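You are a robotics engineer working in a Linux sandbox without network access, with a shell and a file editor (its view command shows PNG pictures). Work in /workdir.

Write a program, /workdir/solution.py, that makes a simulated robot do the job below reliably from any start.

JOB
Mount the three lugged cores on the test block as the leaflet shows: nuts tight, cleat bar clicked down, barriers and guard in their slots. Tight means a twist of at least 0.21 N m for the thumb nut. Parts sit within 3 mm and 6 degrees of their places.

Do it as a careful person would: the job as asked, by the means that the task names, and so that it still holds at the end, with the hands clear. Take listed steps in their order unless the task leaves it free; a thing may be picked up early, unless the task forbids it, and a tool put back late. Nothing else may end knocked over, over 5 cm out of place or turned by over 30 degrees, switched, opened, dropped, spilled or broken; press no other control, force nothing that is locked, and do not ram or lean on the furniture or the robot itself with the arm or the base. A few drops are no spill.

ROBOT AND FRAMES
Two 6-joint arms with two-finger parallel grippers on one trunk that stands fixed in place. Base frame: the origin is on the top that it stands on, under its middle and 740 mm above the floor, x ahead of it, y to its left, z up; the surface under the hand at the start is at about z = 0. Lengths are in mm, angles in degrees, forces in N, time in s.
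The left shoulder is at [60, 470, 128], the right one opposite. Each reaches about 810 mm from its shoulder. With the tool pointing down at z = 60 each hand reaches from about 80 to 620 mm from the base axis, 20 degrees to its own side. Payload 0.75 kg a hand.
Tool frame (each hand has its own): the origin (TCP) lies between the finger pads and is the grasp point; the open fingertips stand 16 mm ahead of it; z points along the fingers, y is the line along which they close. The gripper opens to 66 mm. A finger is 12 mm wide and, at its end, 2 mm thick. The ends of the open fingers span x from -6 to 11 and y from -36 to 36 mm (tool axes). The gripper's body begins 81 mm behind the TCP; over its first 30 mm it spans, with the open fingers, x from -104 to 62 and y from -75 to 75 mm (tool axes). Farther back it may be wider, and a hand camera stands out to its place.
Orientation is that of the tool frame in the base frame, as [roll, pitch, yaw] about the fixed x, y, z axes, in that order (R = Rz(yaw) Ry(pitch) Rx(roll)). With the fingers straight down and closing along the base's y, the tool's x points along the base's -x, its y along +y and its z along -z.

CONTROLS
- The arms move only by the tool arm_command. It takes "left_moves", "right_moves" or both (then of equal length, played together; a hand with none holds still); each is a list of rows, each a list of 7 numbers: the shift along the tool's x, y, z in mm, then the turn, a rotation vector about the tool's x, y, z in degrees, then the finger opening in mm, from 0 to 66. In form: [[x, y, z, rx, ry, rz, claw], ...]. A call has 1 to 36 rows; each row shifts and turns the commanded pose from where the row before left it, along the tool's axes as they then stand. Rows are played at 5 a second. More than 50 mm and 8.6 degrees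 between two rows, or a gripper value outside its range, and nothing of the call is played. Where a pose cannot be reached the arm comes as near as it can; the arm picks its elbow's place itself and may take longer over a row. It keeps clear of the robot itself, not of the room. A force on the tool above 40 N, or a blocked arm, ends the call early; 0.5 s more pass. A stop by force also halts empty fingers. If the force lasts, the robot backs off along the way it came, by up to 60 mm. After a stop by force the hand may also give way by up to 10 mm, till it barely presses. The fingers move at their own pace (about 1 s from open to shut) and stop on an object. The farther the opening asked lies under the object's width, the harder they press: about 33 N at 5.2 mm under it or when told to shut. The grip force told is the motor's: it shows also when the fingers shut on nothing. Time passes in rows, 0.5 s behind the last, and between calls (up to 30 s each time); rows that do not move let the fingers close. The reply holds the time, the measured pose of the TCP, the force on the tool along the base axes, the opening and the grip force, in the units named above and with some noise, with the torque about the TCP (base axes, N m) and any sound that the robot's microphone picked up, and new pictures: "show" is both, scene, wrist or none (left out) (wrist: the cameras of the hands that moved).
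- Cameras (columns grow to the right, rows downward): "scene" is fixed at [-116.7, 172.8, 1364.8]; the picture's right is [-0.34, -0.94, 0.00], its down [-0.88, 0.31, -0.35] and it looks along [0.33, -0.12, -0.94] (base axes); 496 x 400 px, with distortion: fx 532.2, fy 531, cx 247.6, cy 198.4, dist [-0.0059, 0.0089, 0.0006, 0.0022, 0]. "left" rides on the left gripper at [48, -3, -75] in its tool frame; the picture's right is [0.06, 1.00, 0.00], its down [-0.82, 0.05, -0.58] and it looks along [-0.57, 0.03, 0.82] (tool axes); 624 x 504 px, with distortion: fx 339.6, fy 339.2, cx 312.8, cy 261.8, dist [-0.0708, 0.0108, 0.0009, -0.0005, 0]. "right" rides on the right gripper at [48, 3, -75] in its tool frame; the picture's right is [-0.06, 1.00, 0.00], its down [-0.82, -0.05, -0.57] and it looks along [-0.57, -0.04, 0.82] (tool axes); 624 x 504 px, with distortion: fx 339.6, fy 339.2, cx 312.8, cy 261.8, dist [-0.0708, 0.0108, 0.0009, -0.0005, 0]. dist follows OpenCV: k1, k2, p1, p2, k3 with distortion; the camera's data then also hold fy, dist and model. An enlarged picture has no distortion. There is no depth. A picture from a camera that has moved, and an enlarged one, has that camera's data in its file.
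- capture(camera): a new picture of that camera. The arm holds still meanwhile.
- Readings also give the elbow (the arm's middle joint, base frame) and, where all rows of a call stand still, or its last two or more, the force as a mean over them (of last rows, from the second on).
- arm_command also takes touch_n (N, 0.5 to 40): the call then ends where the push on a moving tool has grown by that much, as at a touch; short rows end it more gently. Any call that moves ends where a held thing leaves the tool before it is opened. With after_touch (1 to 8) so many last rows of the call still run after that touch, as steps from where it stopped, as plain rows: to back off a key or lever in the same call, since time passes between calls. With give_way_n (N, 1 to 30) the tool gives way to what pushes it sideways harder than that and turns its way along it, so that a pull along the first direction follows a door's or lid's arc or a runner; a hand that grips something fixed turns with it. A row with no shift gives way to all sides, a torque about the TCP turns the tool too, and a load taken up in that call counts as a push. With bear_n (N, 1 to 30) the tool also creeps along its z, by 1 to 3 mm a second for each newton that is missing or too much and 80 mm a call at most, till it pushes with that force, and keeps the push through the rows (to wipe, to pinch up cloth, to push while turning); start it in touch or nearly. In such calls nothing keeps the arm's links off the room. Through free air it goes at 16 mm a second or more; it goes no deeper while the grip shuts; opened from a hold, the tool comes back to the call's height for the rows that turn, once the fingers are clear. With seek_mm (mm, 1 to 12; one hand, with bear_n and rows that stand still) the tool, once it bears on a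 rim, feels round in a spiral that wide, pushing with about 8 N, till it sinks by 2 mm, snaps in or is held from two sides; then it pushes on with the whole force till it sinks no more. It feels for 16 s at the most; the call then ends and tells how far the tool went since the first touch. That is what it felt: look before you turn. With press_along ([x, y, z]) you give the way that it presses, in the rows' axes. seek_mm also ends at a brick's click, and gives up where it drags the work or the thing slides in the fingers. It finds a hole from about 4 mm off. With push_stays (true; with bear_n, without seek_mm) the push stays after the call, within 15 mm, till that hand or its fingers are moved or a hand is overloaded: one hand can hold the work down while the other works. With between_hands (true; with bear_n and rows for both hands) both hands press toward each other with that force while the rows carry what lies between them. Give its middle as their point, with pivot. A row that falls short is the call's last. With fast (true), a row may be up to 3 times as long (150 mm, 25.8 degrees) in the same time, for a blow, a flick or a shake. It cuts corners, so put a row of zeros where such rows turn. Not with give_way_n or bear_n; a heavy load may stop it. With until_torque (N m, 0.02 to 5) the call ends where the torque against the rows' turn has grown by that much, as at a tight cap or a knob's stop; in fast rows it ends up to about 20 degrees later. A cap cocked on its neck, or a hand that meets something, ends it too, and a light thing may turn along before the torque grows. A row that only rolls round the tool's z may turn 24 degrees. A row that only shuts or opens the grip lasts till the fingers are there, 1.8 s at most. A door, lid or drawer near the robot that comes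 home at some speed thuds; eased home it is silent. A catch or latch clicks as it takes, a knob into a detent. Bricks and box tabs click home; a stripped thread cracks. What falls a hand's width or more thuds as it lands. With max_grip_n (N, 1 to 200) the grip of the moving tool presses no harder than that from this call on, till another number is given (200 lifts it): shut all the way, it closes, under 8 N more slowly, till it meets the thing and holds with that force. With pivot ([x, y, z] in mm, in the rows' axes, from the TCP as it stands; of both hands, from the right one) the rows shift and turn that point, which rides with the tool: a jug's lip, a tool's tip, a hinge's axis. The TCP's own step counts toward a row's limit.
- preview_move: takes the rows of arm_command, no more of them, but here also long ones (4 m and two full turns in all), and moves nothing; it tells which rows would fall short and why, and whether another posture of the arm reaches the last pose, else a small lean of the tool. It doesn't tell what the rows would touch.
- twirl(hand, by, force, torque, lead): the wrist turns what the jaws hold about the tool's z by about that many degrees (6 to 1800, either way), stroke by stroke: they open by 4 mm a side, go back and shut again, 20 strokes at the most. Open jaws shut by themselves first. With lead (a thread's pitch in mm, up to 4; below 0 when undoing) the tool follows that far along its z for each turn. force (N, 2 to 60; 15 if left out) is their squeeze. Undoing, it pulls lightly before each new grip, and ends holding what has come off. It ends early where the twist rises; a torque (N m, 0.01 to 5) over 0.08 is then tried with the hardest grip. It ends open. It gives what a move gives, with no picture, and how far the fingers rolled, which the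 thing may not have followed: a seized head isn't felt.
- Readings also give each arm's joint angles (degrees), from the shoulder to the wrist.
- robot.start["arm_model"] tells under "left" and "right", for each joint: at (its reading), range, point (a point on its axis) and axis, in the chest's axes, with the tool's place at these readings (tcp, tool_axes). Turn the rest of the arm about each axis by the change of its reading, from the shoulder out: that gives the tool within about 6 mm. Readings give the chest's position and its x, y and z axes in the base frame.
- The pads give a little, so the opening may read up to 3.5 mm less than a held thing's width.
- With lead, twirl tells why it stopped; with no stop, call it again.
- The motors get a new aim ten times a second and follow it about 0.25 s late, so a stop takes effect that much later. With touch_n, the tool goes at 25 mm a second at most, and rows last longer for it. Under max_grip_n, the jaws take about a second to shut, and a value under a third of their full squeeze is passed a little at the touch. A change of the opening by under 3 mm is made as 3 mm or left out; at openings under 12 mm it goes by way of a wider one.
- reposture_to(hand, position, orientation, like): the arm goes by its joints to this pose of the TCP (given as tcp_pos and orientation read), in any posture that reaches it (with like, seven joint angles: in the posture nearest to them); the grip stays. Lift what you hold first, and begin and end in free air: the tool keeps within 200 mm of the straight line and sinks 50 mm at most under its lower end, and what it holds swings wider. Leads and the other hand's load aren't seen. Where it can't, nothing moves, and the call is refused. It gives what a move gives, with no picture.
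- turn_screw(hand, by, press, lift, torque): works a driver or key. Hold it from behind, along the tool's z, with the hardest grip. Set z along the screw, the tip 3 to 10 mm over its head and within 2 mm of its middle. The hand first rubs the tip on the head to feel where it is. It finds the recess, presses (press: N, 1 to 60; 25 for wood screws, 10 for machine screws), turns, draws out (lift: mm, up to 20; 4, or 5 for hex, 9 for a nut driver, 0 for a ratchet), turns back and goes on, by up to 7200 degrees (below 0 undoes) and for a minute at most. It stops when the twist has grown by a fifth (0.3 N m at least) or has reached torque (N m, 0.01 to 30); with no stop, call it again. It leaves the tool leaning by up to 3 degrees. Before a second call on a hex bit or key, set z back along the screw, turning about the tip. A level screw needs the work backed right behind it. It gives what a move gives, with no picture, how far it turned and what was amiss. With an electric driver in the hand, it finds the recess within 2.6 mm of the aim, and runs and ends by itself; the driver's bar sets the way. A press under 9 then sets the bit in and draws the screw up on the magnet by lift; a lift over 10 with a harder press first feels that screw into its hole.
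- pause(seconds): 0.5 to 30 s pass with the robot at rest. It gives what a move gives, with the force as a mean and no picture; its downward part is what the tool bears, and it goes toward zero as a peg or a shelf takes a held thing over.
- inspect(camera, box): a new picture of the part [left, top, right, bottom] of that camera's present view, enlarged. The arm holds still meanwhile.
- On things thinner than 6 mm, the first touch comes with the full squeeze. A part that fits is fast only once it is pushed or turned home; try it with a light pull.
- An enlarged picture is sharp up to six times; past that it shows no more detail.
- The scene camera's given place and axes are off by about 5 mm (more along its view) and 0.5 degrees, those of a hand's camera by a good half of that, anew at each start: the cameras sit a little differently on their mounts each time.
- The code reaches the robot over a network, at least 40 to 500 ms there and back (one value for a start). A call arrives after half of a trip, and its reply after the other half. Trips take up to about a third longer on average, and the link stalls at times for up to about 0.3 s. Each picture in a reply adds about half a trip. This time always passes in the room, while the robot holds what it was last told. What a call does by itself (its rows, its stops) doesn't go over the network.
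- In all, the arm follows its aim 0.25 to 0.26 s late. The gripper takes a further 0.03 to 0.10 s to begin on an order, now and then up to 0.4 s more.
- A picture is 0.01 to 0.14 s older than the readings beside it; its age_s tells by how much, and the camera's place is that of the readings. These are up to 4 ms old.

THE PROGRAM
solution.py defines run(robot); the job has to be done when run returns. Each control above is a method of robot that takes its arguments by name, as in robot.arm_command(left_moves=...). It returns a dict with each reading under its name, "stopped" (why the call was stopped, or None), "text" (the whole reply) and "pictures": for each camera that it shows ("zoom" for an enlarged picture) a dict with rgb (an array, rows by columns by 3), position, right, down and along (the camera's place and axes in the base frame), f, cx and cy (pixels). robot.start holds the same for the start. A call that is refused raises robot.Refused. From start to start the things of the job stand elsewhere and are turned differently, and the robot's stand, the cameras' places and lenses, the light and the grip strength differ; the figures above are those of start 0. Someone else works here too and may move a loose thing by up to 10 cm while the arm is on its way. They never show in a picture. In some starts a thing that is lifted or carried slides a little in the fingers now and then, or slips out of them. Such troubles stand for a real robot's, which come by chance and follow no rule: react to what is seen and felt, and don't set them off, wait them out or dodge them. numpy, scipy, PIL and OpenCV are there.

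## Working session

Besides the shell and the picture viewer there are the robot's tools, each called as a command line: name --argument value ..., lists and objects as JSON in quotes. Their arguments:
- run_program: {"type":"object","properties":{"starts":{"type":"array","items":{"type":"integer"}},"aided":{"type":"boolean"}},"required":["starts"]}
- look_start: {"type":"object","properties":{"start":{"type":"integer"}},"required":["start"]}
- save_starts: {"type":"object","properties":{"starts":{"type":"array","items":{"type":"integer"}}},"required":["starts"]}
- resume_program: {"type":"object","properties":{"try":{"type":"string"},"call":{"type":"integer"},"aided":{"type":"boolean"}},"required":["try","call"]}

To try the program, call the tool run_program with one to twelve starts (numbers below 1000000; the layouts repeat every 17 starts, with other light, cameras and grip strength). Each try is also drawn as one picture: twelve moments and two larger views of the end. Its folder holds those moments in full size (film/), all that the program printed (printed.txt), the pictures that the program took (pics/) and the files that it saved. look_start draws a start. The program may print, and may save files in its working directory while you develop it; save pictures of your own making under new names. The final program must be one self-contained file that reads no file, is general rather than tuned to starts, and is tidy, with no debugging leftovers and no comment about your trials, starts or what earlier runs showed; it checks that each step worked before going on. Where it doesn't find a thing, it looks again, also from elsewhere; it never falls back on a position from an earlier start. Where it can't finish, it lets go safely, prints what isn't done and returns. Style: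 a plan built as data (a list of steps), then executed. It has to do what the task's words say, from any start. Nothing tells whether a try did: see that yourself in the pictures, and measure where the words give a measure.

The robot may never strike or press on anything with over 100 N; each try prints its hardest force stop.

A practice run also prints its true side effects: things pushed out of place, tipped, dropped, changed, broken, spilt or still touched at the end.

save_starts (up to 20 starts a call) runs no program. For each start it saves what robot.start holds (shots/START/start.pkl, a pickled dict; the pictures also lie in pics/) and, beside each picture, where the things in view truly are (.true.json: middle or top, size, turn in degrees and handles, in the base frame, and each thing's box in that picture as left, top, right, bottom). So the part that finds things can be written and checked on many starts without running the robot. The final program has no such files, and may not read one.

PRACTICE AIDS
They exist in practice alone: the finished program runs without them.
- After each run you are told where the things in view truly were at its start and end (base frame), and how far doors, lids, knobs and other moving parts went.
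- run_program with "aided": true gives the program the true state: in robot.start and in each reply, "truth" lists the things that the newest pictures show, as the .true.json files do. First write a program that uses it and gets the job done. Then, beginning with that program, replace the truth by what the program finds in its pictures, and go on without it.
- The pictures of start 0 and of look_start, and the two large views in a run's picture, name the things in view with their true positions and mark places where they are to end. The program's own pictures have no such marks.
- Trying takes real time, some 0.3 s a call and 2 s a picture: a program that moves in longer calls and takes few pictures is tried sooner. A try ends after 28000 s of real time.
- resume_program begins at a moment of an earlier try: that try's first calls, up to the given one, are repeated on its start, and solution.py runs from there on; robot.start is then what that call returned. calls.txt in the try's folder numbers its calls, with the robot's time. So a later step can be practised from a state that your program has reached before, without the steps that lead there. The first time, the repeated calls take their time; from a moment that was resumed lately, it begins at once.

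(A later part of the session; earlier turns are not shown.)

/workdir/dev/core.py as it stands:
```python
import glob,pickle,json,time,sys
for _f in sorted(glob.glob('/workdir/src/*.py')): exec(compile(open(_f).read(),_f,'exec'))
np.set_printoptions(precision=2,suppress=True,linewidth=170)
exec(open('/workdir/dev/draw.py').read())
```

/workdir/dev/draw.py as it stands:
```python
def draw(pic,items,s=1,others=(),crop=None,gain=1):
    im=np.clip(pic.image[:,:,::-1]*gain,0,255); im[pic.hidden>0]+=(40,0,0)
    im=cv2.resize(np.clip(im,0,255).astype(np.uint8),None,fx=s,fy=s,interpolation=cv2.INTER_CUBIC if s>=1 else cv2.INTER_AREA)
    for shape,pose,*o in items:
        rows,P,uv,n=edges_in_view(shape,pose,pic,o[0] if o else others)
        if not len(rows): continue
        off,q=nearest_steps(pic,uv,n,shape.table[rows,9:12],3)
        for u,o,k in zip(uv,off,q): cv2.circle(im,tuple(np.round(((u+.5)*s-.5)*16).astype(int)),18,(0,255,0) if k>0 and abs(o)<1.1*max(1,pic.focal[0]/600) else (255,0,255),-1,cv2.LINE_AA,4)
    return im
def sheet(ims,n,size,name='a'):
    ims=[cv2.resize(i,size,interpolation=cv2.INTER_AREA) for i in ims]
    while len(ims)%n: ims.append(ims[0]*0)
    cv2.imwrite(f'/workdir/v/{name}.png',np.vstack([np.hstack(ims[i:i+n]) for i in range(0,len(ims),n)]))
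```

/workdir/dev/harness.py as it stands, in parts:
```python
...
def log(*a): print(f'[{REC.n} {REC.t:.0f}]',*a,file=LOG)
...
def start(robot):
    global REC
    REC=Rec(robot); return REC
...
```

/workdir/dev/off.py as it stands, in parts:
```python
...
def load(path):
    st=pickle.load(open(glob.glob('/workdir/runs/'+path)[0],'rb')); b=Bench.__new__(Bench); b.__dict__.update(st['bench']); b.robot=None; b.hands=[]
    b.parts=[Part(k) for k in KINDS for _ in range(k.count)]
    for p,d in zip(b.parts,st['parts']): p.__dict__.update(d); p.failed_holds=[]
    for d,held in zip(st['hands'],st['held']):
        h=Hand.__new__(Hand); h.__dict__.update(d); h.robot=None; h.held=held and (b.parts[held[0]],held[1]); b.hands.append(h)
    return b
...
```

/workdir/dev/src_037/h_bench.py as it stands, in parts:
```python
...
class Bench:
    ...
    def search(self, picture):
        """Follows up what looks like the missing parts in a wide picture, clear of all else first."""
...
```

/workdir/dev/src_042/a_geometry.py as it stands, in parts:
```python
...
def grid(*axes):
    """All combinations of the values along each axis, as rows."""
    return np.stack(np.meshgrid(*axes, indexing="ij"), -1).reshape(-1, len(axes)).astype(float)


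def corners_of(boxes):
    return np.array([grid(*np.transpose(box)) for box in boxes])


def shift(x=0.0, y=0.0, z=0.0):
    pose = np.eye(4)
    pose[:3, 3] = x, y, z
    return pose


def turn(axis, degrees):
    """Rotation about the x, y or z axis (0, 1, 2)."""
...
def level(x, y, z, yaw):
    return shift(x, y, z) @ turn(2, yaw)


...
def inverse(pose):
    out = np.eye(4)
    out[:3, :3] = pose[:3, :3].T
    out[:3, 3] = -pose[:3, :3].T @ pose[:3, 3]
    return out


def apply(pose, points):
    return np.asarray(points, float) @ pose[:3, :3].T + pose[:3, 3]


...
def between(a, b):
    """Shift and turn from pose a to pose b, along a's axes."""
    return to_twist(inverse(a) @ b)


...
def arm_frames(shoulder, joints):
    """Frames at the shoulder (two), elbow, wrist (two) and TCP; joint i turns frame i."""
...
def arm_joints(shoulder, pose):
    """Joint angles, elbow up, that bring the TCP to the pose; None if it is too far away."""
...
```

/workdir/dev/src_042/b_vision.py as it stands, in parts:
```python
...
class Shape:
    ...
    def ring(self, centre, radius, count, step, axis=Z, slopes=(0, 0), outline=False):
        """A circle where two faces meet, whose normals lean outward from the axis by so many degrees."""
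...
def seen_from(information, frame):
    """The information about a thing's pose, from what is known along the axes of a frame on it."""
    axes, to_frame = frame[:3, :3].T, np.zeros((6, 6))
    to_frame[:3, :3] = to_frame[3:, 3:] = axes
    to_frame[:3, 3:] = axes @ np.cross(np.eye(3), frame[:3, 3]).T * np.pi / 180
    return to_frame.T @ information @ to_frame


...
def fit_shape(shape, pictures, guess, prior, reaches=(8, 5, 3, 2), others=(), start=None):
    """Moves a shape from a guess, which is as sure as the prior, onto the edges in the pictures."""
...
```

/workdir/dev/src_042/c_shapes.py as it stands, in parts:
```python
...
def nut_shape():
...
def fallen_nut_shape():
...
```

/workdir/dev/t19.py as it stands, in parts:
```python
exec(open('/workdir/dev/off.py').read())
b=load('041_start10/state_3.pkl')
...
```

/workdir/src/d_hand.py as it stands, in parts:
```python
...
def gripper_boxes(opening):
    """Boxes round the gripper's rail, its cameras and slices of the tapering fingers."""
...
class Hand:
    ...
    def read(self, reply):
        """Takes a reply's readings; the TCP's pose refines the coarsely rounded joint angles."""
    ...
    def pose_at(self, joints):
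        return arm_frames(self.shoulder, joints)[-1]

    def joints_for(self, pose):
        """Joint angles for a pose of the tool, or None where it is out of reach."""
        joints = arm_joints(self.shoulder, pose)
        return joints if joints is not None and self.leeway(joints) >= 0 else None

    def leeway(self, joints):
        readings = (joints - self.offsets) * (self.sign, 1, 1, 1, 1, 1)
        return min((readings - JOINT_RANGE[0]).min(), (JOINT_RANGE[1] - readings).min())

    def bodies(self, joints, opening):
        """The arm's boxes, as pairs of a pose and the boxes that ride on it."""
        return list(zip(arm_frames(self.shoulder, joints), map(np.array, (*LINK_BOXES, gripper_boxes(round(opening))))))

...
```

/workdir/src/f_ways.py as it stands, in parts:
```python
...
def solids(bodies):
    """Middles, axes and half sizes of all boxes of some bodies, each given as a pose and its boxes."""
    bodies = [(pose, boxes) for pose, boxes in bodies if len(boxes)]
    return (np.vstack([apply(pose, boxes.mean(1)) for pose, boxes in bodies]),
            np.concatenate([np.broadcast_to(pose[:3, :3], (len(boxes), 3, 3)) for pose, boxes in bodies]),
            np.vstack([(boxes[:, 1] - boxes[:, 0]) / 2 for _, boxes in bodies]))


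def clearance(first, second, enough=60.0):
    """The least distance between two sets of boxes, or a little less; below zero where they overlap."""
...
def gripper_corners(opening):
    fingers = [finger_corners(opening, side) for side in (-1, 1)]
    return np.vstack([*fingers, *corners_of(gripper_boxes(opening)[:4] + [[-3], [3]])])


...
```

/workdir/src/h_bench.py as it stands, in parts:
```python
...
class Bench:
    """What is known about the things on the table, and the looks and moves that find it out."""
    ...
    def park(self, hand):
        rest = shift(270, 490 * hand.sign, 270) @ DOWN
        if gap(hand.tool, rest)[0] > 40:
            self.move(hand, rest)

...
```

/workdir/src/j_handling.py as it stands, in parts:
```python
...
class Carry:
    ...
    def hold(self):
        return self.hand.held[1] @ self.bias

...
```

run_program --starts '[44,22]' --aided true

```text
start 44: the program ran to its end; ended at 125 s after 702 calls; force stops 0; side effects: none; picture: runs/044_start44/film.png
truly, at the start (base frame, mm): lugged core middle [252.0, 126.0, 9.0], turned -53.0 degrees; lugged core middle [116.0, 271.0, 9.0], turned 40.0 degrees; lugged core middle [251.0, 280.0, 9.0], turned -5.0 degrees; phase barrier middle [276.0, -302.0, 42.0], turned -85.0 degrees; phase barrier middle [281.0, -361.0, 42.0], turned -85.0 degrees; terminal guard middle [408.0, 197.0, 47.0], turned -108.0 degrees; thumb nut middle [78.0, -46.0, 9.0], turned 147.0 degrees; thumb nut middle [34.0, -331.0, 9.0], turned -93.0 degrees; thumb nut middle [10.0, -115.0, 9.0], turned 70.0 degrees; cleat bar middle [386.0, -501.0, 12.0], turned 134.0 degrees; slotted plywood holder middle [278.0, -331.0, 13.0], turned -85.0 degrees; leaflet middle [518.0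, -183.0, 133.0], turned -83.0 degrees
truly, at the end (base frame, mm): lugged core middle [252.0, 126.0, 9.0], turned -53.0 degrees; lugged core middle [116.0, 271.0, 9.0], turned 40.0 degrees; lugged core middle [251.0, 280.0, 9.0], turned -5.0 degrees; phase barrier middle [276.0, -302.0, 42.0], turned -85.0 degrees; phase barrier middle [281.0, -361.0, 42.0], turned -85.0 degrees; terminal guard middle [408.0, 197.0, 47.0], turned -108.0 degrees; thumb nut middle [78.0, -46.0, 9.0], turned 147.0 degrees; thumb nut middle [34.0, -331.0, 9.0], turned -93.0 degrees; thumb nut middle [10.0, -115.0, 9.0], turned 70.0 degrees; cleat bar middle [386.0, -501.0, 12.0], turned 134.0 degrees; slotted plywood holder middle [278.0, -331.0, 13.0], turned -85.0 degrees; leaflet middle [518.0, -183.0, 133.0], turned -83.0 degrees

start 22: the program ran to its end; ended at 114 s after 702 calls; force stops 0; side effects: none; picture: runs/044_start22/film.png
truly, at the start (base frame, mm): lugged core middle [308.0, 343.0, 9.0], turned 93.0 degrees; lugged core middle [245.0, 414.0, 9.0], turned -87.0 degrees; lugged core middle [206.0, 521.0, 9.0], turned -28.0 degrees; phase barrier middle [258.0, -72.0, 42.0], turned -77.0 degrees; phase barrier middle [271.0, -130.0, 42.0], turned -77.0 degrees; terminal guard middle [465.0, 565.0, 47.0], turned -10.0 degrees; thumb nut middle [288.0, -206.0, 9.0], turned -70.0 degrees; thumb nut middle [106.0, -94.0, 9.0], turned 140.0 degrees; thumb nut middle [176.0, -145.0, 9.0], turned 93.0 degrees; cleat bar middle [449.0, 144.0, 12.0], turned 113.0 degrees; slotted plywood holder middle [264.0, -101.0, 13.0], turned -77.0 degrees; leaflet middle [634.0, 180.0, 133.0], turned -90.0 degrees
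truly, at the end (base frame, mm): lugged core middle [308.0, 343.0, 9.0], turned 93.0 degrees; lugged core middle [245.0, 414.0, 9.0], turned -87.0 degrees; lugged core middle [206.0, 521.0, 9.0], turned -28.0 degrees; phase barrier middle [258.0, -72.0, 42.0], turned -77.0 degrees; phase barrier middle [271.0, -130.0, 42.0], turned -77.0 degrees; terminal guard middle [465.0, 565.0, 47.0], turned -10.0 degrees; thumb nut middle [288.0, -206.0, 9.0], turned -70.0 degrees; thumb nut middle [106.0, -94.0, 9.0], turned 140.0 degrees; thumb nut middle [176.0, -145.0, 9.0], turned 93.0 degrees; cleat bar middle [449.0, 144.0, 12.0], turned 113.0 degrees
```

```bash
cd /workdir; cat > dev/t20.py <<'E'
exec(open('/workdir/dev/off.py').read())
import re,collections
D=[x for s in (44,22) for x in pickle.load(open(f'/workdir/runs/044_start{s}/prev.pkl','rb'))]
c=collections.Counter(re.sub(r'[-0-9.]+','#',x[4])[:200] for x in D)
for k,v in c.most_common(10): print(v,repr(k))
print([x[4] for x in D if 'body' in x[4]][:2])
E
OMP_NUM_THREADS=1 python3 dev/t20.py | cut -c1-900
```

```text
1245 'every row is in reach'
19 "right hand would fall short: row # (row #: the arm would meet the robot's body; short by # mm and # degrees; no clear posture reaches the last pose from here; it does with the tool turned by [#, #, #]"
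17 "left hand would fall short: row # (row #: the arm would meet the robot's body; short by # mm and # degrees; no clear posture reaches the last pose from here; it does with the tool turned by [#, #, #] "
17 "left hand would fall short: row #, # (row #: the arm would meet the robot's body; short by # mm and # degrees; no clear posture reaches the last pose from here; it does with the tool turned by [#, #, "
15 "left hand would fall short: row #, #, # (row #: the arm would meet the robot's body; short by # mm and # degrees; no clear posture reaches the last pose from here)"
15 "right hand would fall short: row #, # (row #: the arm would meet the robot's body; short by # mm and # degrees; no clear posture reaches the last pose from here; it does with the tool turned by [#, #,"
14 "right hand would fall short: row #, # (row #: the arm would meet the robot's body; short by # mm and # degrees; no clear posture reaches the last pose from here)"
14 "right hand would fall short: row #, #, # (row #: the arm would meet the robot's body; short by # mm and # degrees; no clear posture reaches the last pose from here)"
9 "left hand would fall short: row #, # (row #: the arm would meet the robot's body; short by # mm and # degrees; no clear posture reaches the last pose from here)"
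7 "right hand would fall short: row #, #, #, # (row #: the arm would meet the robot's body; short by # mm and # degrees; no clear posture reaches the last pose from here)"
["right hand would fall short: row 12 (row 12: the arm would meet the robot's body; short by 6.0 mm and 4.0 degrees; no clear posture reaches the last pose from here; it does with the tool turned by [10.0, 8.0, -8.0] degrees about the base axes)", "right hand would fall short: row 8, 9, 10, 11, 12 (row 8: the arm would meet the robot's body; short by 10.0 mm and 1.0 degrees; no clear posture reaches the last pose from here)"]
```

```bash
cd /workdir; cat > dev/t20.py <<'E'
exec(open('/workdir/dev/off.py').read())
import re,collections
D=[x for s in (44,22) for x in pickle.load(open(f'/workdir/runs/044_start{s}/prev.pkl','rb'))]
b=load('041_start10/state_3.pkl'); H={h.side:h for h in b.hands}
S=[]
for side,way,c1,c2,t in D:
    m=re.search(r'fall short: row ([0-9, ]+) \(',t); bad=[int(x)-1 for x in m.group(1).split(',')] if m else []
    if m and 'body' not in t: continue
    for i,j in enumerate(way):
        if i>=len(way)-3 or i in bad: S.append((side,j,i in bad))
print(len(S),sum(s[2] for s in S))
pickle.dump(S,open('/workdir/dev/selfcol.pkl','wb'))
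F=[]
for side,j,bad in S:
    h=H[side]; arm=h.bodies(j,66); T=arm[-1][0]
    pole=clearance(solids(arm[2:]),solids([(np.eye(4),STAND[:-4])])); base=clearance(solids(arm[2:]),solids([(np.eye(4),STAND[-4:])]))
    F.append((bad,pole,base,clearance(solids(arm[4:]),solids(arm[:1])),clearance(solids(arm[4:]),solids(arm[1:2])),np.linalg.norm(T[:2,3]-h.shoulder[:2]),T[2,3],j[1],j[2],j[4],j[5]))
F=np.array(F,float)
print('bad pole base waist upper r z sh el wr roll')
np.set_printoptions(precision=0,suppress=True,linewidth=150)
B=F[F[:,0]>0]; print(B[np.argsort(-np.minimum(np.minimum(B[:,1],B[:,2]),B[:,3:5].min(1)-22))][:45])
E
OMP_NUM_THREADS=1 python3 dev/t20.py | cut -c1-200
```

```text
4232 362
bad pole base waist upper r z sh el wr roll
[[   1.   60.   30.   46.   60.  120.   87.  -17.  142.   85.   -7.]
 [   1.   60.   29.   46.   60.  146.   89.  -12.  140.   85.  -18.]
 [   1.   60.   35.   46.   60.  128.   80.    1.  136.   92. -164.]
 [   1.   60.   23.   56.   60.  138.   86.  -16.  140.   82.   11.]
 [   1.   60.   22.   45.   60.  124.   83.  -18.  142.   82.    6.]
 [   1.   60.   24.   44.   60.  117.   86.  -12.  140.   87.   -5.]
 [   1.   60.   21.   53.   60.  126.   62.  -10.  142.   79.   -6.]
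 [   1.   60.   21.   50.   60.  150.   93.  -14.  139.   84.   22.]
 [   1.   60.   21.   52.   60.  134.   78.  -13.  141.   82.   10.]
 [   1.   60.   33.   41.   60.  123.   77.    2.  137.   92. -170.]
 [   1.   60.   26.   41.   55.  121.   91.  -18.  142.   85.   12.]
 [   1.   60.   19.   50.   60.  131.   59.   -1.  139.   83.   -8.]
 [   1.   60.   21.   41.   60.  115.   64.  -11.  144.   81.    7.]
 [   1.   60.   26.   41.   57.  114.   83.  -16.  143.   84.   -7.]
 [   1.   60.   19.   40.   60.  197.   35.  -11.  153.   55.   41.]
 [   1.   60.   18.   58.   60.  147.   75.  -10.  140.   81.  -12.]
 [   1.   60.   17.   54.   60.  149.   79.   -6.  138.   85.   17.]
 [   1.   60.   17.   43.   56.  125.   92.  -19.  142.   84.  161.]
 [   1.   60.   17.   60.   60.  145.   58.    3.  135.   85.   -8.]
 [   1.   60.   19.   39.   51.  138.   95.  -28.  144.   77.   24.]
 [   1.   60.   19.   39.   52.  147.   60.  -15.  146.   72.  -30.]
 [   1.   60.   19.   39.   49.  142.   66.  -25.  148.   68.   29.]
 [   1.   60.   21.   39.   54.  129.   84.  -23.  144.   78.  -16.]
 [   1.   60.   16.   41.   60.  118.   78.  -18.  144.   81.    6.]
 [   1.   60.   16.   43.   60.  131.   63.  -18.  146.   73.    7.]
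 [   1.   60.   16.   43.   60.  214.   26.   -1.  156.   57. -150.]
 [   1.   60.   16.   49.   60.  140.   68.   -9.  142.   80.  -13.]
 [   1.   60.   16.   51.   60.  142.   68.   -6.  138.   82. -151.]
 [   1.   60.   16.   51.   60.  131.   79.  -16.  142.   81.   11.]
 [   1.   60.   29.   38.   57.  133.   96.   -5.  137.   93.  -16.]
 [   1.   60.   16.   48.   60.  146.   61.   -3.  140.   81.   16.]
 [   1.   60.   16.   45.   60.  127.   72.  -12.  142.   81.   11.]
 [   1.   60.   23.   38.   60.  137.   85.   -0.  137.   92.   15.]
 [   1.   60.   15.   55.   60.  128.   56.  -10.  143.   77.    4.]
 [   1.   60.   15.   48.   60.  122.   79.  -15.  142.   82.   -3.]
 [   1.   60.   19.   37.   50.  154.   69.  -20.  146.   71.  138.]
 [   1.   60.   22.   37.   54.  119.   93.  -22.  143.   84.   10.]
 [   1.   60.   20.   37.   49.  145.   76.  -20.  145.   75.   30.]
 [   1.   60.   20.   37.   53.  130.   92.  -11.  139.   88.  150.]
 [   1.   60.   17.   37.   57.  110.   82.  -11.  141.   87.   -5.]
 [   1.   60.   14.   42.   53.  121.   88.  -19.  143.   83.  165.]
 [   1.   60.   20.   36.   49.  129.   87.  -22.  143.   80.  149.]
 [   1.   60.   26.   36.   53.  142.   90.   -7.  139.   89. -145.]
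 [   1.   60.   14.   38.   54.  163.   60.   -9.  145.   74.  -26.]
 [   1.   60.   22.   36.   48.  135.   95.  -30.  145.   76.  -25.]]
```

```bash
cd /workdir; cat > dev/t21.py <<'E'
exec(open('/workdir/dev/off.py').read())
S=pickle.load(open('/workdir/dev/selfcol.pkl','rb'))
b=load('041_start10/state_3.pkl'); H={h.side:h for h in b.hands}
bad=np.array([s[2] for s in S]); 
def pts(boxes):
    return np.vstack([grid(*[np.linspace(l,u,max(2,int((u-l)/14)+1)) for l,u in zip(*bx)]) for bx in boxes])
for op in (66,30,0):
  G=pts(gripper_boxes(op)); W=pts(np.array(LINK_BOXES[4])); W3=pts(np.array(LINK_BOXES[3])); R=[]
  for side,j,_ in S:
    h=H[side]; fr=arm_frames(h.shoulder,j); p=np.vstack([apply(fr[5],G),apply(fr[4],W),apply(fr[3],W3)]); R.append(np.c_[np.linalg.norm(p[:,:2]-h.shoulder[:2],axis=1),p[:,2]])
  R=np.array(R); pole=np.array([np.linalg.norm(arm_frames(H[s].shoulder,j)[5][:2,3]-H[s].shoulder[:2])>290 for s,j,_ in S])
  for top in (60,80,100,130,160):
    for r0 in (0,40,70):
      d=np.hypot(np.maximum(R[...,0]-r0,0),np.maximum(R[...,1]-top,0)).min(1)+r0
      k=~pole; ths=np.arange(60,140,2.); err=[np.sum((d[k]<t)!=bad[k]) for t in ths]; t=ths[np.argmin(err)]
      print(op,top,r0,'th',t,'err',min(err),'bad max',np.sort(d[k&bad])[[-20,-8,-3,-1]].round(),'good min',np.sort(d[k&~bad])[[0,3,20]].round())
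print(np.sum(bad&pole),np.sum(pole))
E
OMP_NUM_THREADS=1 python3 dev/t21.py | cut -c1-200
```

```text
66 60 0 th 104.0 err 132 bad max [107. 110. 111. 113.] good min [78. 83. 93.]
66 60 40 th 104.0 err 112 bad max [109. 111. 113. 114.] good min [83. 90. 99.]
66 60 70 th 108.0 err 91 bad max [112. 114. 116. 117.] good min [ 96.  98. 105.]
66 80 0 th 96.0 err 183 bad max [104. 109. 110. 113.] good min [73. 77. 85.]
66 80 40 th 100.0 err 146 bad max [105. 109. 110. 113.] good min [73. 79. 89.]
66 80 70 th 102.0 err 124 bad max [106. 109. 110. 113.] good min [79. 85. 94.]
66 100 0 th 90.0 err 234 bad max [103. 106. 109. 113.] good min [69. 71. 79.]
66 100 40 th 94.0 err 203 bad max [104. 107. 109. 113.] good min [69. 73. 81.]
66 100 70 th 96.0 err 174 bad max [104. 107. 109. 113.] good min [72. 75. 85.]
66 130 0 th 82.0 err 315 bad max [102. 106. 109. 113.] good min [56. 64. 72.]
66 130 40 th 86.0 err 281 bad max [103. 106. 109. 113.] good min [63. 67. 74.]
66 130 70 th 88.0 err 259 bad max [103. 106. 109. 113.] good min [70. 71. 76.]
66 160 0 th 72.0 err 363 bad max [102. 105. 109. 113.] good min [31. 47. 63.]
66 160 40 th 74.0 err 345 bad max [102. 105. 109. 113.] good min [58. 62. 68.]
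66 160 70 th 76.0 err 318 bad max [102. 105. 109. 113.] good min [70. 70. 71.]
30 60 0 th 106.0 err 217 bad max [119. 121. 123. 125.] good min [78. 87. 96.]
30 60 40 th 112.0 err 198 bad max [121. 124. 126. 127.] good min [ 83.  93. 101.]
30 60 70 th 114.0 err 186 bad max [124. 127. 129. 130.] good min [ 96.  98. 108.]
30 80 0 th 98.0 err 240 bad max [112. 116. 118. 120.] good min [73. 79. 88.]
30 80 40 th 102.0 err 220 bad max [114. 117. 120. 121.] good min [73. 83. 92.]
30 80 70 th 106.0 err 208 bad max [117. 119. 121. 123.] good min [79. 88. 96.]
30 100 0 th 92.0 err 272 bad max [110. 113. 117. 120.] good min [69. 72. 81.]
30 100 40 th 96.0 err 250 bad max [110. 113. 117. 120.] good min [69. 75. 84.]
30 100 70 th 102.0 err 234 bad max [112. 115. 117. 120.] good min [72. 79. 87.]
30 130 0 th 82.0 err 327 bad max [108. 112. 117. 120.] good min [56. 64. 72.]
30 130 40 th 86.0 err 305 bad max [108. 112. 117. 120.] good min [63. 67. 76.]
30 130 70 th 88.0 err 294 bad max [109. 112. 117. 120.] good min [70. 72. 79.]
30 160 0 th 72.0 err 371 bad max [108. 112. 117. 120.] good min [31. 47. 63.]
30 160 40 th 74.0 err 353 bad max [108. 112. 117. 120.] good min [58. 62. 68.]
30 160 70 th 76.0 err 321 bad max [108. 112. 117. 120.] good min [70. 70. 72.]
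0 60 0 th 106.0 err 261 bad max [127. 131. 134. 136.] good min [78. 88. 97.]
0 60 40 th 110.0 err 261 bad max [133. 137. 138. 138.] good min [ 83.  94. 102.]
0 60 70 th 112.0 err 255 bad max [136. 140. 141. 143.] good min [ 96.  98. 108.]
0 80 0 th 98.0 err 268 bad max [120. 125. 128. 130.] good min [73. 79. 89.]
0 80 40 th 102.0 err 265 bad max [125. 128. 131. 132.] good min [73. 83. 93.]
0 80 70 th 104.0 err 275 bad max [128. 131. 133. 133.] good min [79. 89. 97.]
0 100 0 th 94.0 err 291 bad max [118. 122. 125. 126.] good min [69. 72. 82.]
0 100 40 th 96.0 err 276 bad max [118. 123. 126. 126.] good min [69. 75. 86.]
0 100 70 th 96.0 err 281 bad max [121. 124. 126. 127.] good min [72. 79. 88.]
0 130 0 th 82.0 err 336 bad max [115. 120. 125. 126.] good min [56. 64. 72.]
0 130 40 th 84.0 err 313 bad max [116. 120. 125. 126.] good min [63. 67. 76.]
0 130 70 th 88.0 err 305 bad max [116. 122. 125. 126.] good min [70. 72. 79.]
0 160 0 th 72.0 err 373 bad max [113. 120. 123. 126.] good min [31. 47. 63.]
0 160 40 th 74.0 err 358 bad max [113. 120. 125. 126.] good min [58. 62. 68.]
0 160 70 th 76.0 err 328 bad max [114. 120. 125. 126.] good min [70. 70. 72.]
0 374
```

```bash
cd /workdir; cat > dev/t21.py <<'E'
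exec(open('/workdir/dev/off.py').read())
S=pickle.load(open('/workdir/dev/selfcol.pkl','rb'))
b=load('041_start10/state_3.pkl'); H={h.side:h for h in b.hands}
S=[s for s in S if np.linalg.norm(arm_frames(H[s[0]].shoulder,s[1])[5][:2,3]-H[s[0]].shoulder[:2])<290]
bad=np.array([s[2] for s in S]); 
res=[]
for name,G in (('corners',gripper_corners(66)),('boxes',corners_of(gripper_boxes(66)).reshape(-1,3))):
  R=[]
  for side,j,_ in S:
    h=H[side]; p=apply(arm_frames(h.shoulder,j)[5],G)-(*h.shoulder[:2],0); R.append(p)
  R=np.array(R)
  for dx in (-10,0,10):
   r=np.hypot(R[...,0]-dx,R[...,1])
   for top in (0,25,40,55,70,90):
    for r0 in (0,60,80,100):
     for slope in (0,.2,.35,.5,.7):
      d=np.hypot(np.maximum(r+slope*np.minimum(R[...,2],top)-r0,0),np.maximum(R[...,2]-top,0)).min(1)+r0
      ths=np.arange(60,200,2.); err=[np.sum((d<t)!=bad) for t in ths]; t=ths[np.argmin(err)]; safe=np.sort(d[bad])[-3]
      res.append((np.sum(d[~bad]<safe),min(err),name,dx,top,r0,slope,t,round(safe),round(d[bad].max())))
for r in sorted(res)[:14]: print(*r)
for r in sorted(x for x in res if x[2]=='corners')[:8]: print(*r)
E
OMP_NUM_THREADS=1 python3 dev/t21.py | cut -c1-200
```

```text
175 94 boxes 0 70 100 0 108.0 116 117
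178 94 boxes 10 70 100 0.2 114.0 121 121
178 115 boxes 10 70 80 0.2 112.0 118 120
183 94 boxes 10 70 80 0 98.0 106 106
185 93 boxes 0 70 80 0 106.0 113 113
190 108 boxes 10 55 60 0 102.0 110 111
190 133 boxes 10 70 80 0.35 120.0 127 129
192 95 boxes 0 70 100 0.2 120.0 127 128
192 125 boxes 10 40 0 0.2 112.0 117 119
193 117 boxes 10 70 60 0 98.0 104 106
195 124 boxes 10 40 0 0 102.0 110 111
197 109 boxes 0 55 60 0.2 120.0 127 128
198 86 boxes -10 70 100 0 116.0 123 123
198 122 boxes 10 90 100 0.2 110.0 117 119
244 164 corners 0 55 60 0 114.0 122 125
258 155 corners 0 70 100 0.2 124.0 133 138
268 157 corners 0 40 60 0.2 124.0 136 138
269 172 corners 0 55 60 0.2 120.0 132 135
269 183 corners 10 70 80 0.2 114.0 125 129
271 163 corners 0 40 60 0.35 130.0 141 141
272 153 corners 0 40 60 0 118.0 129 136
272 161 corners 10 40 60 0.35 122.0 134 138
```

```bash
cd /workdir; cat > dev/prev.py <<'E'
"""experiment: where does the robot say that it would meet its body"""
def run(robot):
    robot=start(robot); b=Bench(robot); out=[]
    for h in b.hands: b.park(h)
    h=b.hands[1]; st=solids([(np.eye(4),STAND)])
    for lean in (40,46,52,58):
      for flip in (0,1):
        for yaw in (-116,-122,-128,-134,-142,-150,-165):
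          T0=level(35,-331,12,yaw+180*flip)@DOWN@turn(1,lean*(1-2*flip)*-1)@shift(-1,0,5-FINGER_TIP)
          if T0[0,2]>0: T0=level(35,-331,12,yaw+180*flip)@DOWN@turn(1,lean*(1-2*flip))@shift(-1,0,5-FINGER_TIP)
          line=[]
          for op in (66.,40.):
           for z in (55,25,0):
            T=shift(z=z)@T0; j=h.joints_for(T)
            if j is None: line.append('x'); continue
            way=np.linspace(h.joints,h.joints_for(shift(40,30,150)@T0) if h.joints_for(shift(40,30,150)@T0) is not None else j,9)[1:]
            poses=[h.tool]+[h.pose_at(q) for q in way]+[T]
            rows=[[*map(float,between(p,q)),op] for p,q in itertools.pairwise(poses)]
            t=robot._r.preview_move(right_moves=rows)['text']
            G=apply(T,corners_of(gripper_boxes(int(op))).reshape(-1,3))-(*h.shoulder[:2],0)
            d=np.hypot(np.maximum(np.hypot(G[:,0],G[:,1])-80,0),np.maximum(G[:,2]-70,0)).min()
            line.append(('ok' if 'every' in t else t.split('short by ')[1].split('.')[0] if 'short by' in t else '?')+'/%.0f'%d)
           line.append('|')
          log(lean,flip,yaw,*line,'lee %.1f'%h.leeway(arm_joints(h.shoulder,T0)))
E
echo "exec(open('/workdir/dev/harness.py').read()); exec(open('/workdir/dev/prev.py').read())" > solution.py
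```

```text
(no output)
```

run_program --starts '[44]' --aided true

```text
start 44: the program ran to its end; ended at 40 s after 230 calls; force stops 0; side effects: none; picture: runs/045_start44/film.png
truly, at the start (base frame, mm): lugged core middle [252.0, 126.0, 9.0], turned -53.0 degrees; lugged core middle [116.0, 271.0, 9.0], turned 40.0 degrees; lugged core middle [251.0, 280.0, 9.0], turned -5.0 degrees; phase barrier middle [276.0, -302.0, 42.0], turned -85.0 degrees; phase barrier middle [281.0, -361.0, 42.0], turned -85.0 degrees; terminal guard middle [408.0, 197.0, 47.0], turned -108.0 degrees; thumb nut middle [78.0, -46.0, 9.0], turned 147.0 degrees; thumb nut middle [34.0, -331.0, 9.0], turned -93.0 degrees; thumb nut middle [10.0, -115.0, 9.0], turned 70.0 degrees; cleat bar middle [386.0, -501.0, 12.0], turned 134.0 degrees; slotted plywood holder middle [278.0, -331.0, 13.0], turned -85.0 degrees; leaflet middle [518.0, -183.0, 133.0], turned -83.0 degrees
truly, at the end (base frame, mm): lugged core middle [252.0, 126.0, 9.0], turned -53.0 degrees; lugged core middle [116.0, 271.0, 9.0], turned 40.0 degrees; lugged core middle [251.0, 280.0, 9.0], turned -5.0 degrees; phase barrier middle [276.0, -302.0, 42.0], turned -85.0 degrees; phase barrier middle [281.0, -361.0, 42.0], turned -85.0 degrees; terminal guard middle [408.0, 197.0, 47.0], turned -108.0 degrees; thumb nut middle [78.0, -46.0, 9.0], turned 147.0 degrees; thumb nut middle [34.0, -331.0, 9.0], turned -93.0 degrees; thumb nut middle [10.0, -115.0, 9.0], turned 70.0 degrees; cleat bar middle [386.0, -501.0, 12.0], turned 134.0 degrees; slotted plywood holder middle [278.0, -331.0, 13.0], turned -85.0 degrees; leaflet middle [518.0, -183.0, 133.0], turned -83.0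 degrees
```

```bash
cd /workdir; grep -v "x x x | x x x" runs/045_start44/log.txt | cut -d' ' -f3- | cut -c1-120
```

```text
40 0 -134 4/26 6/23 ok/23 | 4/34 6/30 ok/30 | lee 2.5
40 0 -142 13/22 17/16 15/16 | 13/32 17/26 15/25 | lee 6.4
40 0 -150 19/19 25/11 27/9 | 19/31 25/22 27/19 | lee 10.3
40 0 -165 28/16 45/5 58/0 | 28/27 45/17 58/12 | lee 14.0
40 1 -134 12/25 16/22 ok/21 | 12/33 16/29 ok/29 | lee 2.7
40 1 -142 21/22 27/15 30/15 | 21/31 27/25 30/24 | lee 6.6
40 1 -150 26/20 37/10 41/8 | 26/30 37/21 41/19 | lee 10.5
40 1 -165 30/16 47/5 62/0 | 30/27 47/17 62/12 | lee 14.2
46 0 -128 ok/30 ok/29 ok/29 | ok/37 ok/36 ok/36 | lee 1.1
46 0 -134 4/27 6/25 ok/25 | 4/35 6/33 ok/33 | lee 4.2
46 0 -142 12/23 15/19 6/19 | 12/33 15/28 6/28 | lee 7.3
46 0 -150 20/20 25/13 28/12 | 20/31 25/24 28/22 | lee 8.8
46 0 -165 28/16 43/5 54/1 | 28/27 43/18 54/13 | lee 11.1
46 1 -128 ok/28 ok/27 ok/27 | ok/36 ok/34 ok/34 | lee 1.2
46 1 -134 10/26 14/23 ok/23 | 10/34 14/32 ok/32 | lee 4.3
46 1 -142 21/23 27/18 30/18 | 21/32 27/27 30/27 | lee 8.5
46 1 -150 26/21 35/12 41/12 | 26/31 35/23 41/22 | lee 12.7
46 1 -165 30/15 47/6 59/1 | 30/27 47/18 59/13 | lee 16.0
52 0 -128 ok/31 ok/30 ok/30 | ok/39 ok/37 ok/37 | lee 2.2
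52 0 -134 4/28 6/26 ok/26 | 4/36 6/35 ok/35 | lee 3.9
52 0 -142 12/24 15/21 ok/21 | 12/34 15/30 ok/30 | lee 5.1
52 0 -150 18/21 21/15 28/15 | 18/32 21/25 28/25 | lee 6.2
52 0 -165 28/16 41/6 51/3 | 28/27 41/18 51/15 | lee 7.6
52 1 -128 ok/28 ok/28 ok/28 | ok/37 ok/36 ok/36 | lee 2.3
52 1 -134 6/26 9/24 ok/24 | 6/36 9/33 ok/33 | lee 5.6
52 1 -142 19/24 24/20 28/20 | 19/33 24/30 28/30 | lee 10.1
52 1 -150 24/21 35/14 40/14 | 24/32 35/25 40/25 | lee 14.5
52 1 -165 29/15 44/6 53/2 | 29/27 44/18 53/14 | lee 17.9
58 0 -128 ok/31 ok/31 ok/31 | ok/39 ok/38 ok/38 | lee 1.5
58 0 -134 4/28 6/27 ok/27 | 4/37 6/36 ok/36 | lee 2.4
58 0 -142 10/25 14/23 ok/23 | 10/34 14/33 ok/33 | lee 3.3
58 0 -150 18/21 21/17 28/17 | 18/32 21/27 28/27 | lee 4.0
58 0 -165 27/16 39/7 44/4 | 27/27 39/19 44/15 | lee 4.6
58 1 -128 ok/29 ok/29 ok/29 | ok/37 ok/37 ok/37 | lee 3.2
58 1 -134 6/27 7/26 ok/26 | 6/36 7/35 ok/35 | lee 6.7
58 1 -142 15/24 18/21 24/21 | 15/34 18/32 24/32 | lee 11.3
58 1 -150 22/22 31/16 41/16 | 22/33 31/27 41/27 | lee 16.0
58 1 -165 30/15 44/6 52/4 | 30/27 44/19 52/15 | lee 19.9
```

```bash
cd /workdir; cat dev/core.py; cat dev/show.py; cat dev/t18.py
```

```text
import glob,pickle,json,time,sys
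for _f in sorted(glob.glob('/workdir/src/*.py')): exec(compile(open(_f).read(),_f,'exec'))
np.set_printoptions(precision=2,suppress=True,linewidth=170)
exec(open('/workdir/dev/draw.py').read())
from core import *
SH={k.name:k.shape for k in KINDS}; SH['block']=BLOCK; SH.update({k.name+'*':k.fallen.shape for k in KINDS if k.fallen})
def load(run,n):
    d=pickle.load(open(f'{run}/p/{n}.pkl','rb')); p=Picture({**d['data'],'rgb':cv2.imdecode(d['jpg'],1)},d['table']); p.pose=d['pose']; p.hidden=cv2.imdecode(d['hidden'],0); p.d=d; return p
def rundir(r): return sorted(glob.glob(f'/workdir/runs/{r}'.replace('_','*_start')))[-1] if '_' in r else r
if __name__=='__main__':
    # show.py 014_0 52 54 ... [raw] [crop=x0,y0,x1,y1] [n=3]
    import os; os.system('rm -f /workdir/v/a.png'); ims=[]; opt=dict(a.split('=') for a in sys.argv if '=' in a)
    for a in sys.argv[1:]:
        if '=' in a: continue
        if '_' in a: run=rundir(a); F=pickle.load(open(run+'/fits.pkl','rb')); continue
        p=load(run,int(a)); best={}
        for f in F:
            if f[0]==int(a) and f[1] in SH and (f[1] not in best or f[5]>=best[f[1]][5]): best[f[1]]=f
        s=float(opt.get('s',1)); im=draw(p,[] if 'raw' in opt else [(SH[f[1]],f[3],[(SH[o],T) for o,T in f[6] if o in SH]) for f in best.values()],s,gain=float(opt.get('gain',1.2)))
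        if 'crop' in opt: x0,y0,x1,y1=[int(int(v)*s) for v in opt['crop'].split(',')]; im=im[y0:y1,x0:x1].copy()
        cv2.putText(im,a+' '+' '.join(f'{f[5]}/{f[4]}' for f in best.values()),(4,16),0,.5,(0,255,255),1); ims.append(im)
    n=int(opt.get('n',min(3,len(ims)))); z=float(opt.get('z',1)); sheet(ims,n,(int(ims[0].shape[1]*z),int(ims[0].shape[0]*z)))
"""t18.py RUN STATE 'kind' pics...: offline find_fallen"""
from off import *
import show
def replay(run,state,name,nums,point=None,draw_it=False):
    d=show.rundir(run); b=load(d.split('/')[-1]+f'/state_{state}.pkl'); pics=[]
    for n in nums:
        q=show.load(d,n); p=Picture.__new__(Picture); p.__dict__.update(q.__dict__); pics.append(p)
    parts=[p for p in b.parts if p.kind.name==name and not p.mounted]; part=min(parts,key=lambda p:(p.pose is not None,not p.fallen))
    it=iter(pics); b.view=lambda *a,**k: next(it,None)
    if point is None: point=apply(pics[0].d['tool'],(-45,0,140))
    global fit_anyhow
    old=fit_anyhow; fits=[]
    def fa(*a): f=old(*a); fits.append(f); print('  fit',P(f.pose),f.met,f.seen); return f
    fit_anyhow=fa; t=time.time(); b.find_fallen(part,np.array(point,float),1); fit_anyhow=old
    print(run,name,nums,P(part.pose),part.fallen,'%.1fs'%(time.time()-t))
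    if draw_it and fits:
        ims=[draw(p,[(part.kind.fallen.shape,fits[0].pose,b.things(part))],1,gain=1.2) for p in pics]; sheet(ims,3,(624,504))
    return b,part
if __name__=='__main__':
    replay(sys.argv[1],sys.argv[2],sys.argv[3],list(map(int,sys.argv[4:])),draw_it=True)
```

```bash
cd /workdir/dev; cat > t22.py <<'E'
from off import *
import show,re,os
def held_cases(runs):
    out=[]
    for d in runs:
        F=pickle.load(open(d+'/fits.pkl','rb')); seen=set()
        for f in F:
            if f[1]=='thumb nut' and f[0] not in seen and os.path.exists(f'{d}/p/{f[0]}.pkl'):
                seen.add(f[0]); dd=pickle.load(open(f'{d}/p/{f[0]}.pkl','rb'))
                if 24<dd['width']<30.5 and np.linalg.norm((inverse(dd['tool'])@f[2])[:3,3])<30: out.append((d,f[0],f[2],dd['tool']))
    return out
def variants():
    a=nut_shape(); b=fallen_nut_shape()
    return dict(old=a,hub=b)
if __name__=='__main__':
    C=held_cases(sorted(glob.glob('/workdir/runs/043_start*')+glob.glob('/workdir/runs/036_start*')))
    V=variants(); rows=[]
    for d,n,guess,tool in C:
        p=show.load(d,n); hold=inverse(tool)@guess; lean=np.degrees(np.arctan2(hold[0,2],-hold[2,2])); r=[lean]
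        for k,s in V.items():
            f=fit_shape(s,[p],guess,seen_from(JUST_GRIPPED,inverse(hold)),(4,3,2)); r+=[f.share,f.seen]
        rows.append(r)
    R=np.array(rows)
    for lo,hi in ((-60,-37),(-37,-25),(-25,-12),(-12,12),(12,25),(25,37),(37,60)):
        k=(R[:,0]>=lo)&(R[:,0]<hi)
        if k.any(): print(lo,hi,k.sum(),*['%s: min %.2f med %.2f seen %d'%(name,R[k,1+2*i].min(),np.median(R[k,1+2*i]),np.median(R[k,2+2*i])) for i,name in enumerate(V)])
E
OMP_NUM_THREADS=1 python3 t22.py
```

```text
-60 -37 13 old: min 0.12 med 0.58 seen 47 hub: min 0.31 med 0.57 seen 62
-37 -25 5 old: min 0.62 med 0.74 seen 46 hub: min 0.67 med 0.76 seen 60
-25 -12 10 old: min 0.93 med 0.99 seen 46 hub: min 0.84 med 0.88 seen 55
-12 12 71 old: min 0.84 med 0.98 seen 46 hub: min 0.84 med 0.98 seen 46
12 25 20 old: min 0.74 med 0.94 seen 53 hub: min 0.74 med 0.94 seen 53
25 37 13 old: min 0.79 med 0.90 seen 53 hub: min 0.79 med 0.90 seen 53
37 60 7 old: min 0.96 med 0.98 seen 52 hub: min 0.96 med 0.98 seen 52
```

```bash
cd /workdir/dev; cat > t23.py <<'E'
from t22 import *
C=held_cases(sorted(glob.glob('/workdir/runs/043_start*')+glob.glob('/workdir/runs/036_start*')))
s=fallen_nut_shape(); ims=[]
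for d,n,guess,tool in C:
    hold=inverse(tool)@guess; lean=np.degrees(np.arctan2(hold[0,2],-hold[2,2]))
    if lean<-25 and n not in (403,406,408,416):
        p=show.load(d,n); f=fit_shape(s,[p],guess,seen_from(JUST_GRIPPED,inverse(hold)),(4,3,2))
        im=draw(p,[(s,f.pose,[])],2.4,gain=1.3)[int(170*2.4):int(300*2.4),int(235*2.4):int(390*2.4)].copy()
        cv2.putText(im,'%s %d %.0f %d/%d'%(d[-7:],n,lean,f.met,f.seen),(4,16),0,.5,(0,255,255),1); ims.append(im)
sheet(ims[:12],4,(ims[0].shape[1],ims[0].shape[0]))
E
OMP_NUM_THREADS=1 python3 t23.py
```

```text
(no output)
```

View /workdir/v/a.png

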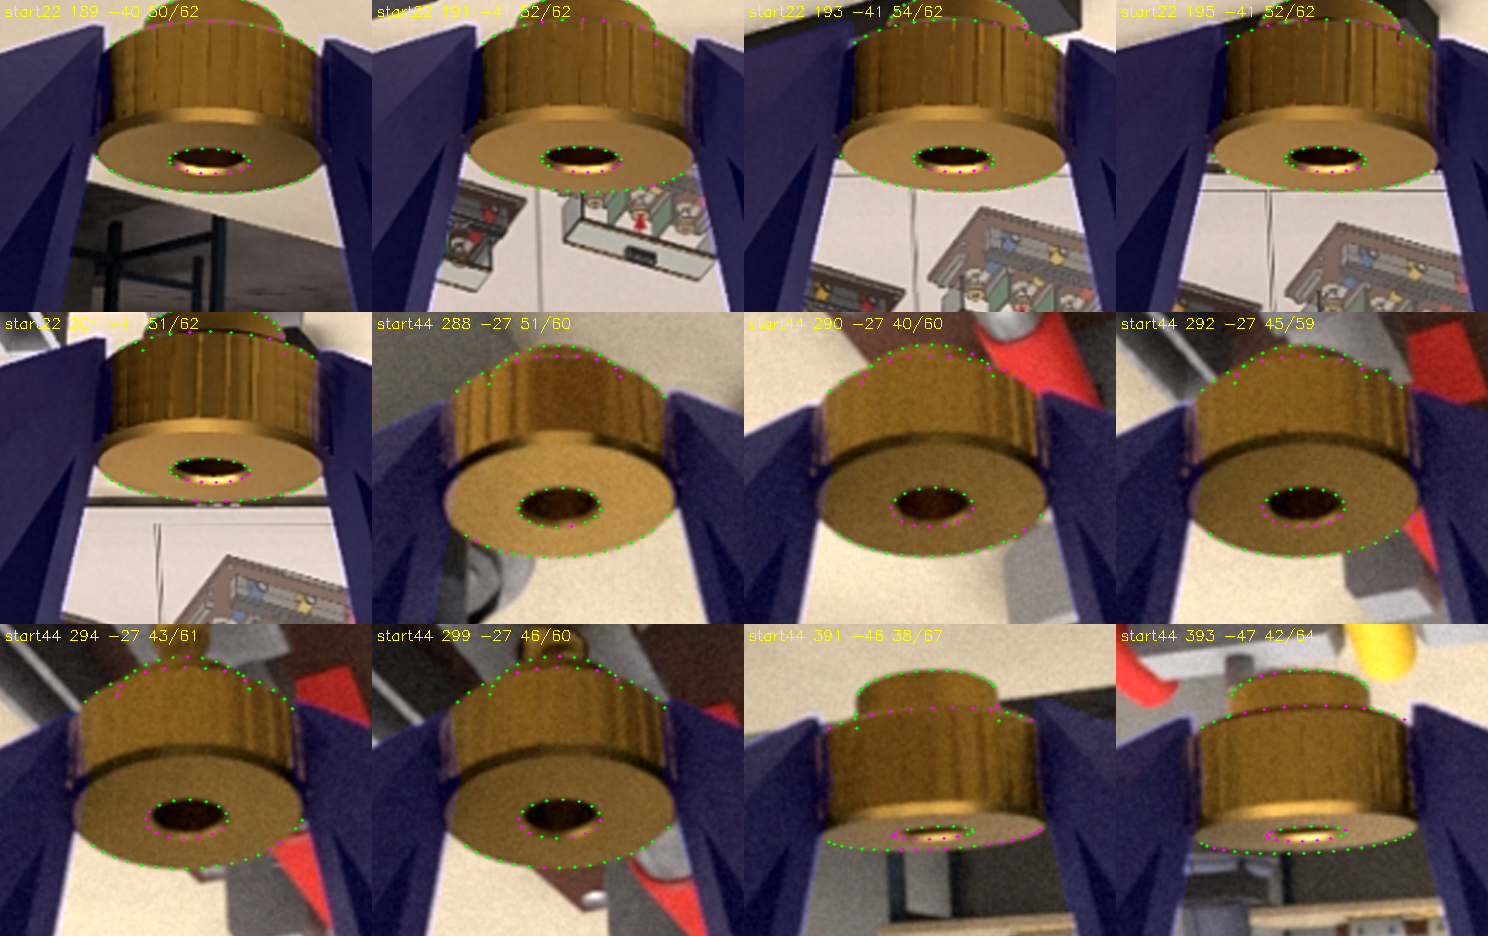

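```bash
cd /workdir/dev; python3 - <<'E'
s=open('t22.py').read()
s=s.replace("    return dict(old=a,hub=b)","""    c=fallen_nut_shape(); c.ring((0,0,16.8),14.4,40,EITHER,Z,(45,90))
    d=fallen_nut_shape(); d.ring((0,0,18),13.2,40,EITHER,Z,(0,45))
    e=fallen_nut_shape(); e.ring((0,0,16.8),14.4,40,BRIGHT*-1,Z,(45,90))
    g=fallen_nut_shape(); g.ring((0,0,16.8),14.4,40,BRIGHT,Z,(45,90))
    return dict(old=a,hub=b,low=c,top=d,dark=e,bright=g)""").replace("'%s: min %.2f med %.2f seen %d'","'%s %.2f %.2f %d |'")
s=s.replace("    for d,n,guess,tool in C:\n        p=","    for d,n,guess,tool in C:\n        if '043_start44' in d and 400<n<420: continue\n        p=")
open('t22.py','w').write(s)
E
OMP_NUM_THREADS=1 python3 t22.py
```

```text
-60 -37 9 old 0.43 0.77 47 | hub 0.54 0.81 62 | low 0.62 0.78 74 | top 0.61 0.72 83 | dark 0.49 0.69 74 | bright 0.58 0.73 75 |
-37 -25 5 old 0.62 0.74 46 | hub 0.67 0.76 60 | low 0.70 0.79 71 | top 0.63 0.65 78 | dark 0.70 0.79 71 | bright 0.56 0.63 72 |
-25 -12 10 old 0.93 0.99 46 | hub 0.84 0.88 55 | low 0.82 0.89 66 | top 0.75 0.83 73 | dark 0.76 0.83 67 | bright 0.73 0.80 66 |
-12 12 71 old 0.84 0.98 46 | hub 0.84 0.98 46 | low 0.83 0.95 57 | top 0.72 0.88 74 | dark 0.71 0.81 57 | bright 0.75 0.90 57 |
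12 25 20 old 0.74 0.94 53 | hub 0.74 0.94 53 | low 0.73 0.93 53 | top 0.69 0.89 80 | dark 0.69 0.93 53 | bright 0.69 0.93 53 |
25 37 13 old 0.79 0.90 53 | hub 0.79 0.90 53 | low 0.79 0.90 53 | top 0.72 0.86 81 | dark 0.79 0.90 53 | bright 0.79 0.90 53 |
37 60 7 old 0.96 0.98 52 | hub 0.96 0.98 52 | low 0.96 0.98 52 | top 0.96 0.99 82 | dark 0.96 0.98 52 | bright 0.96 0.98 52 |
```

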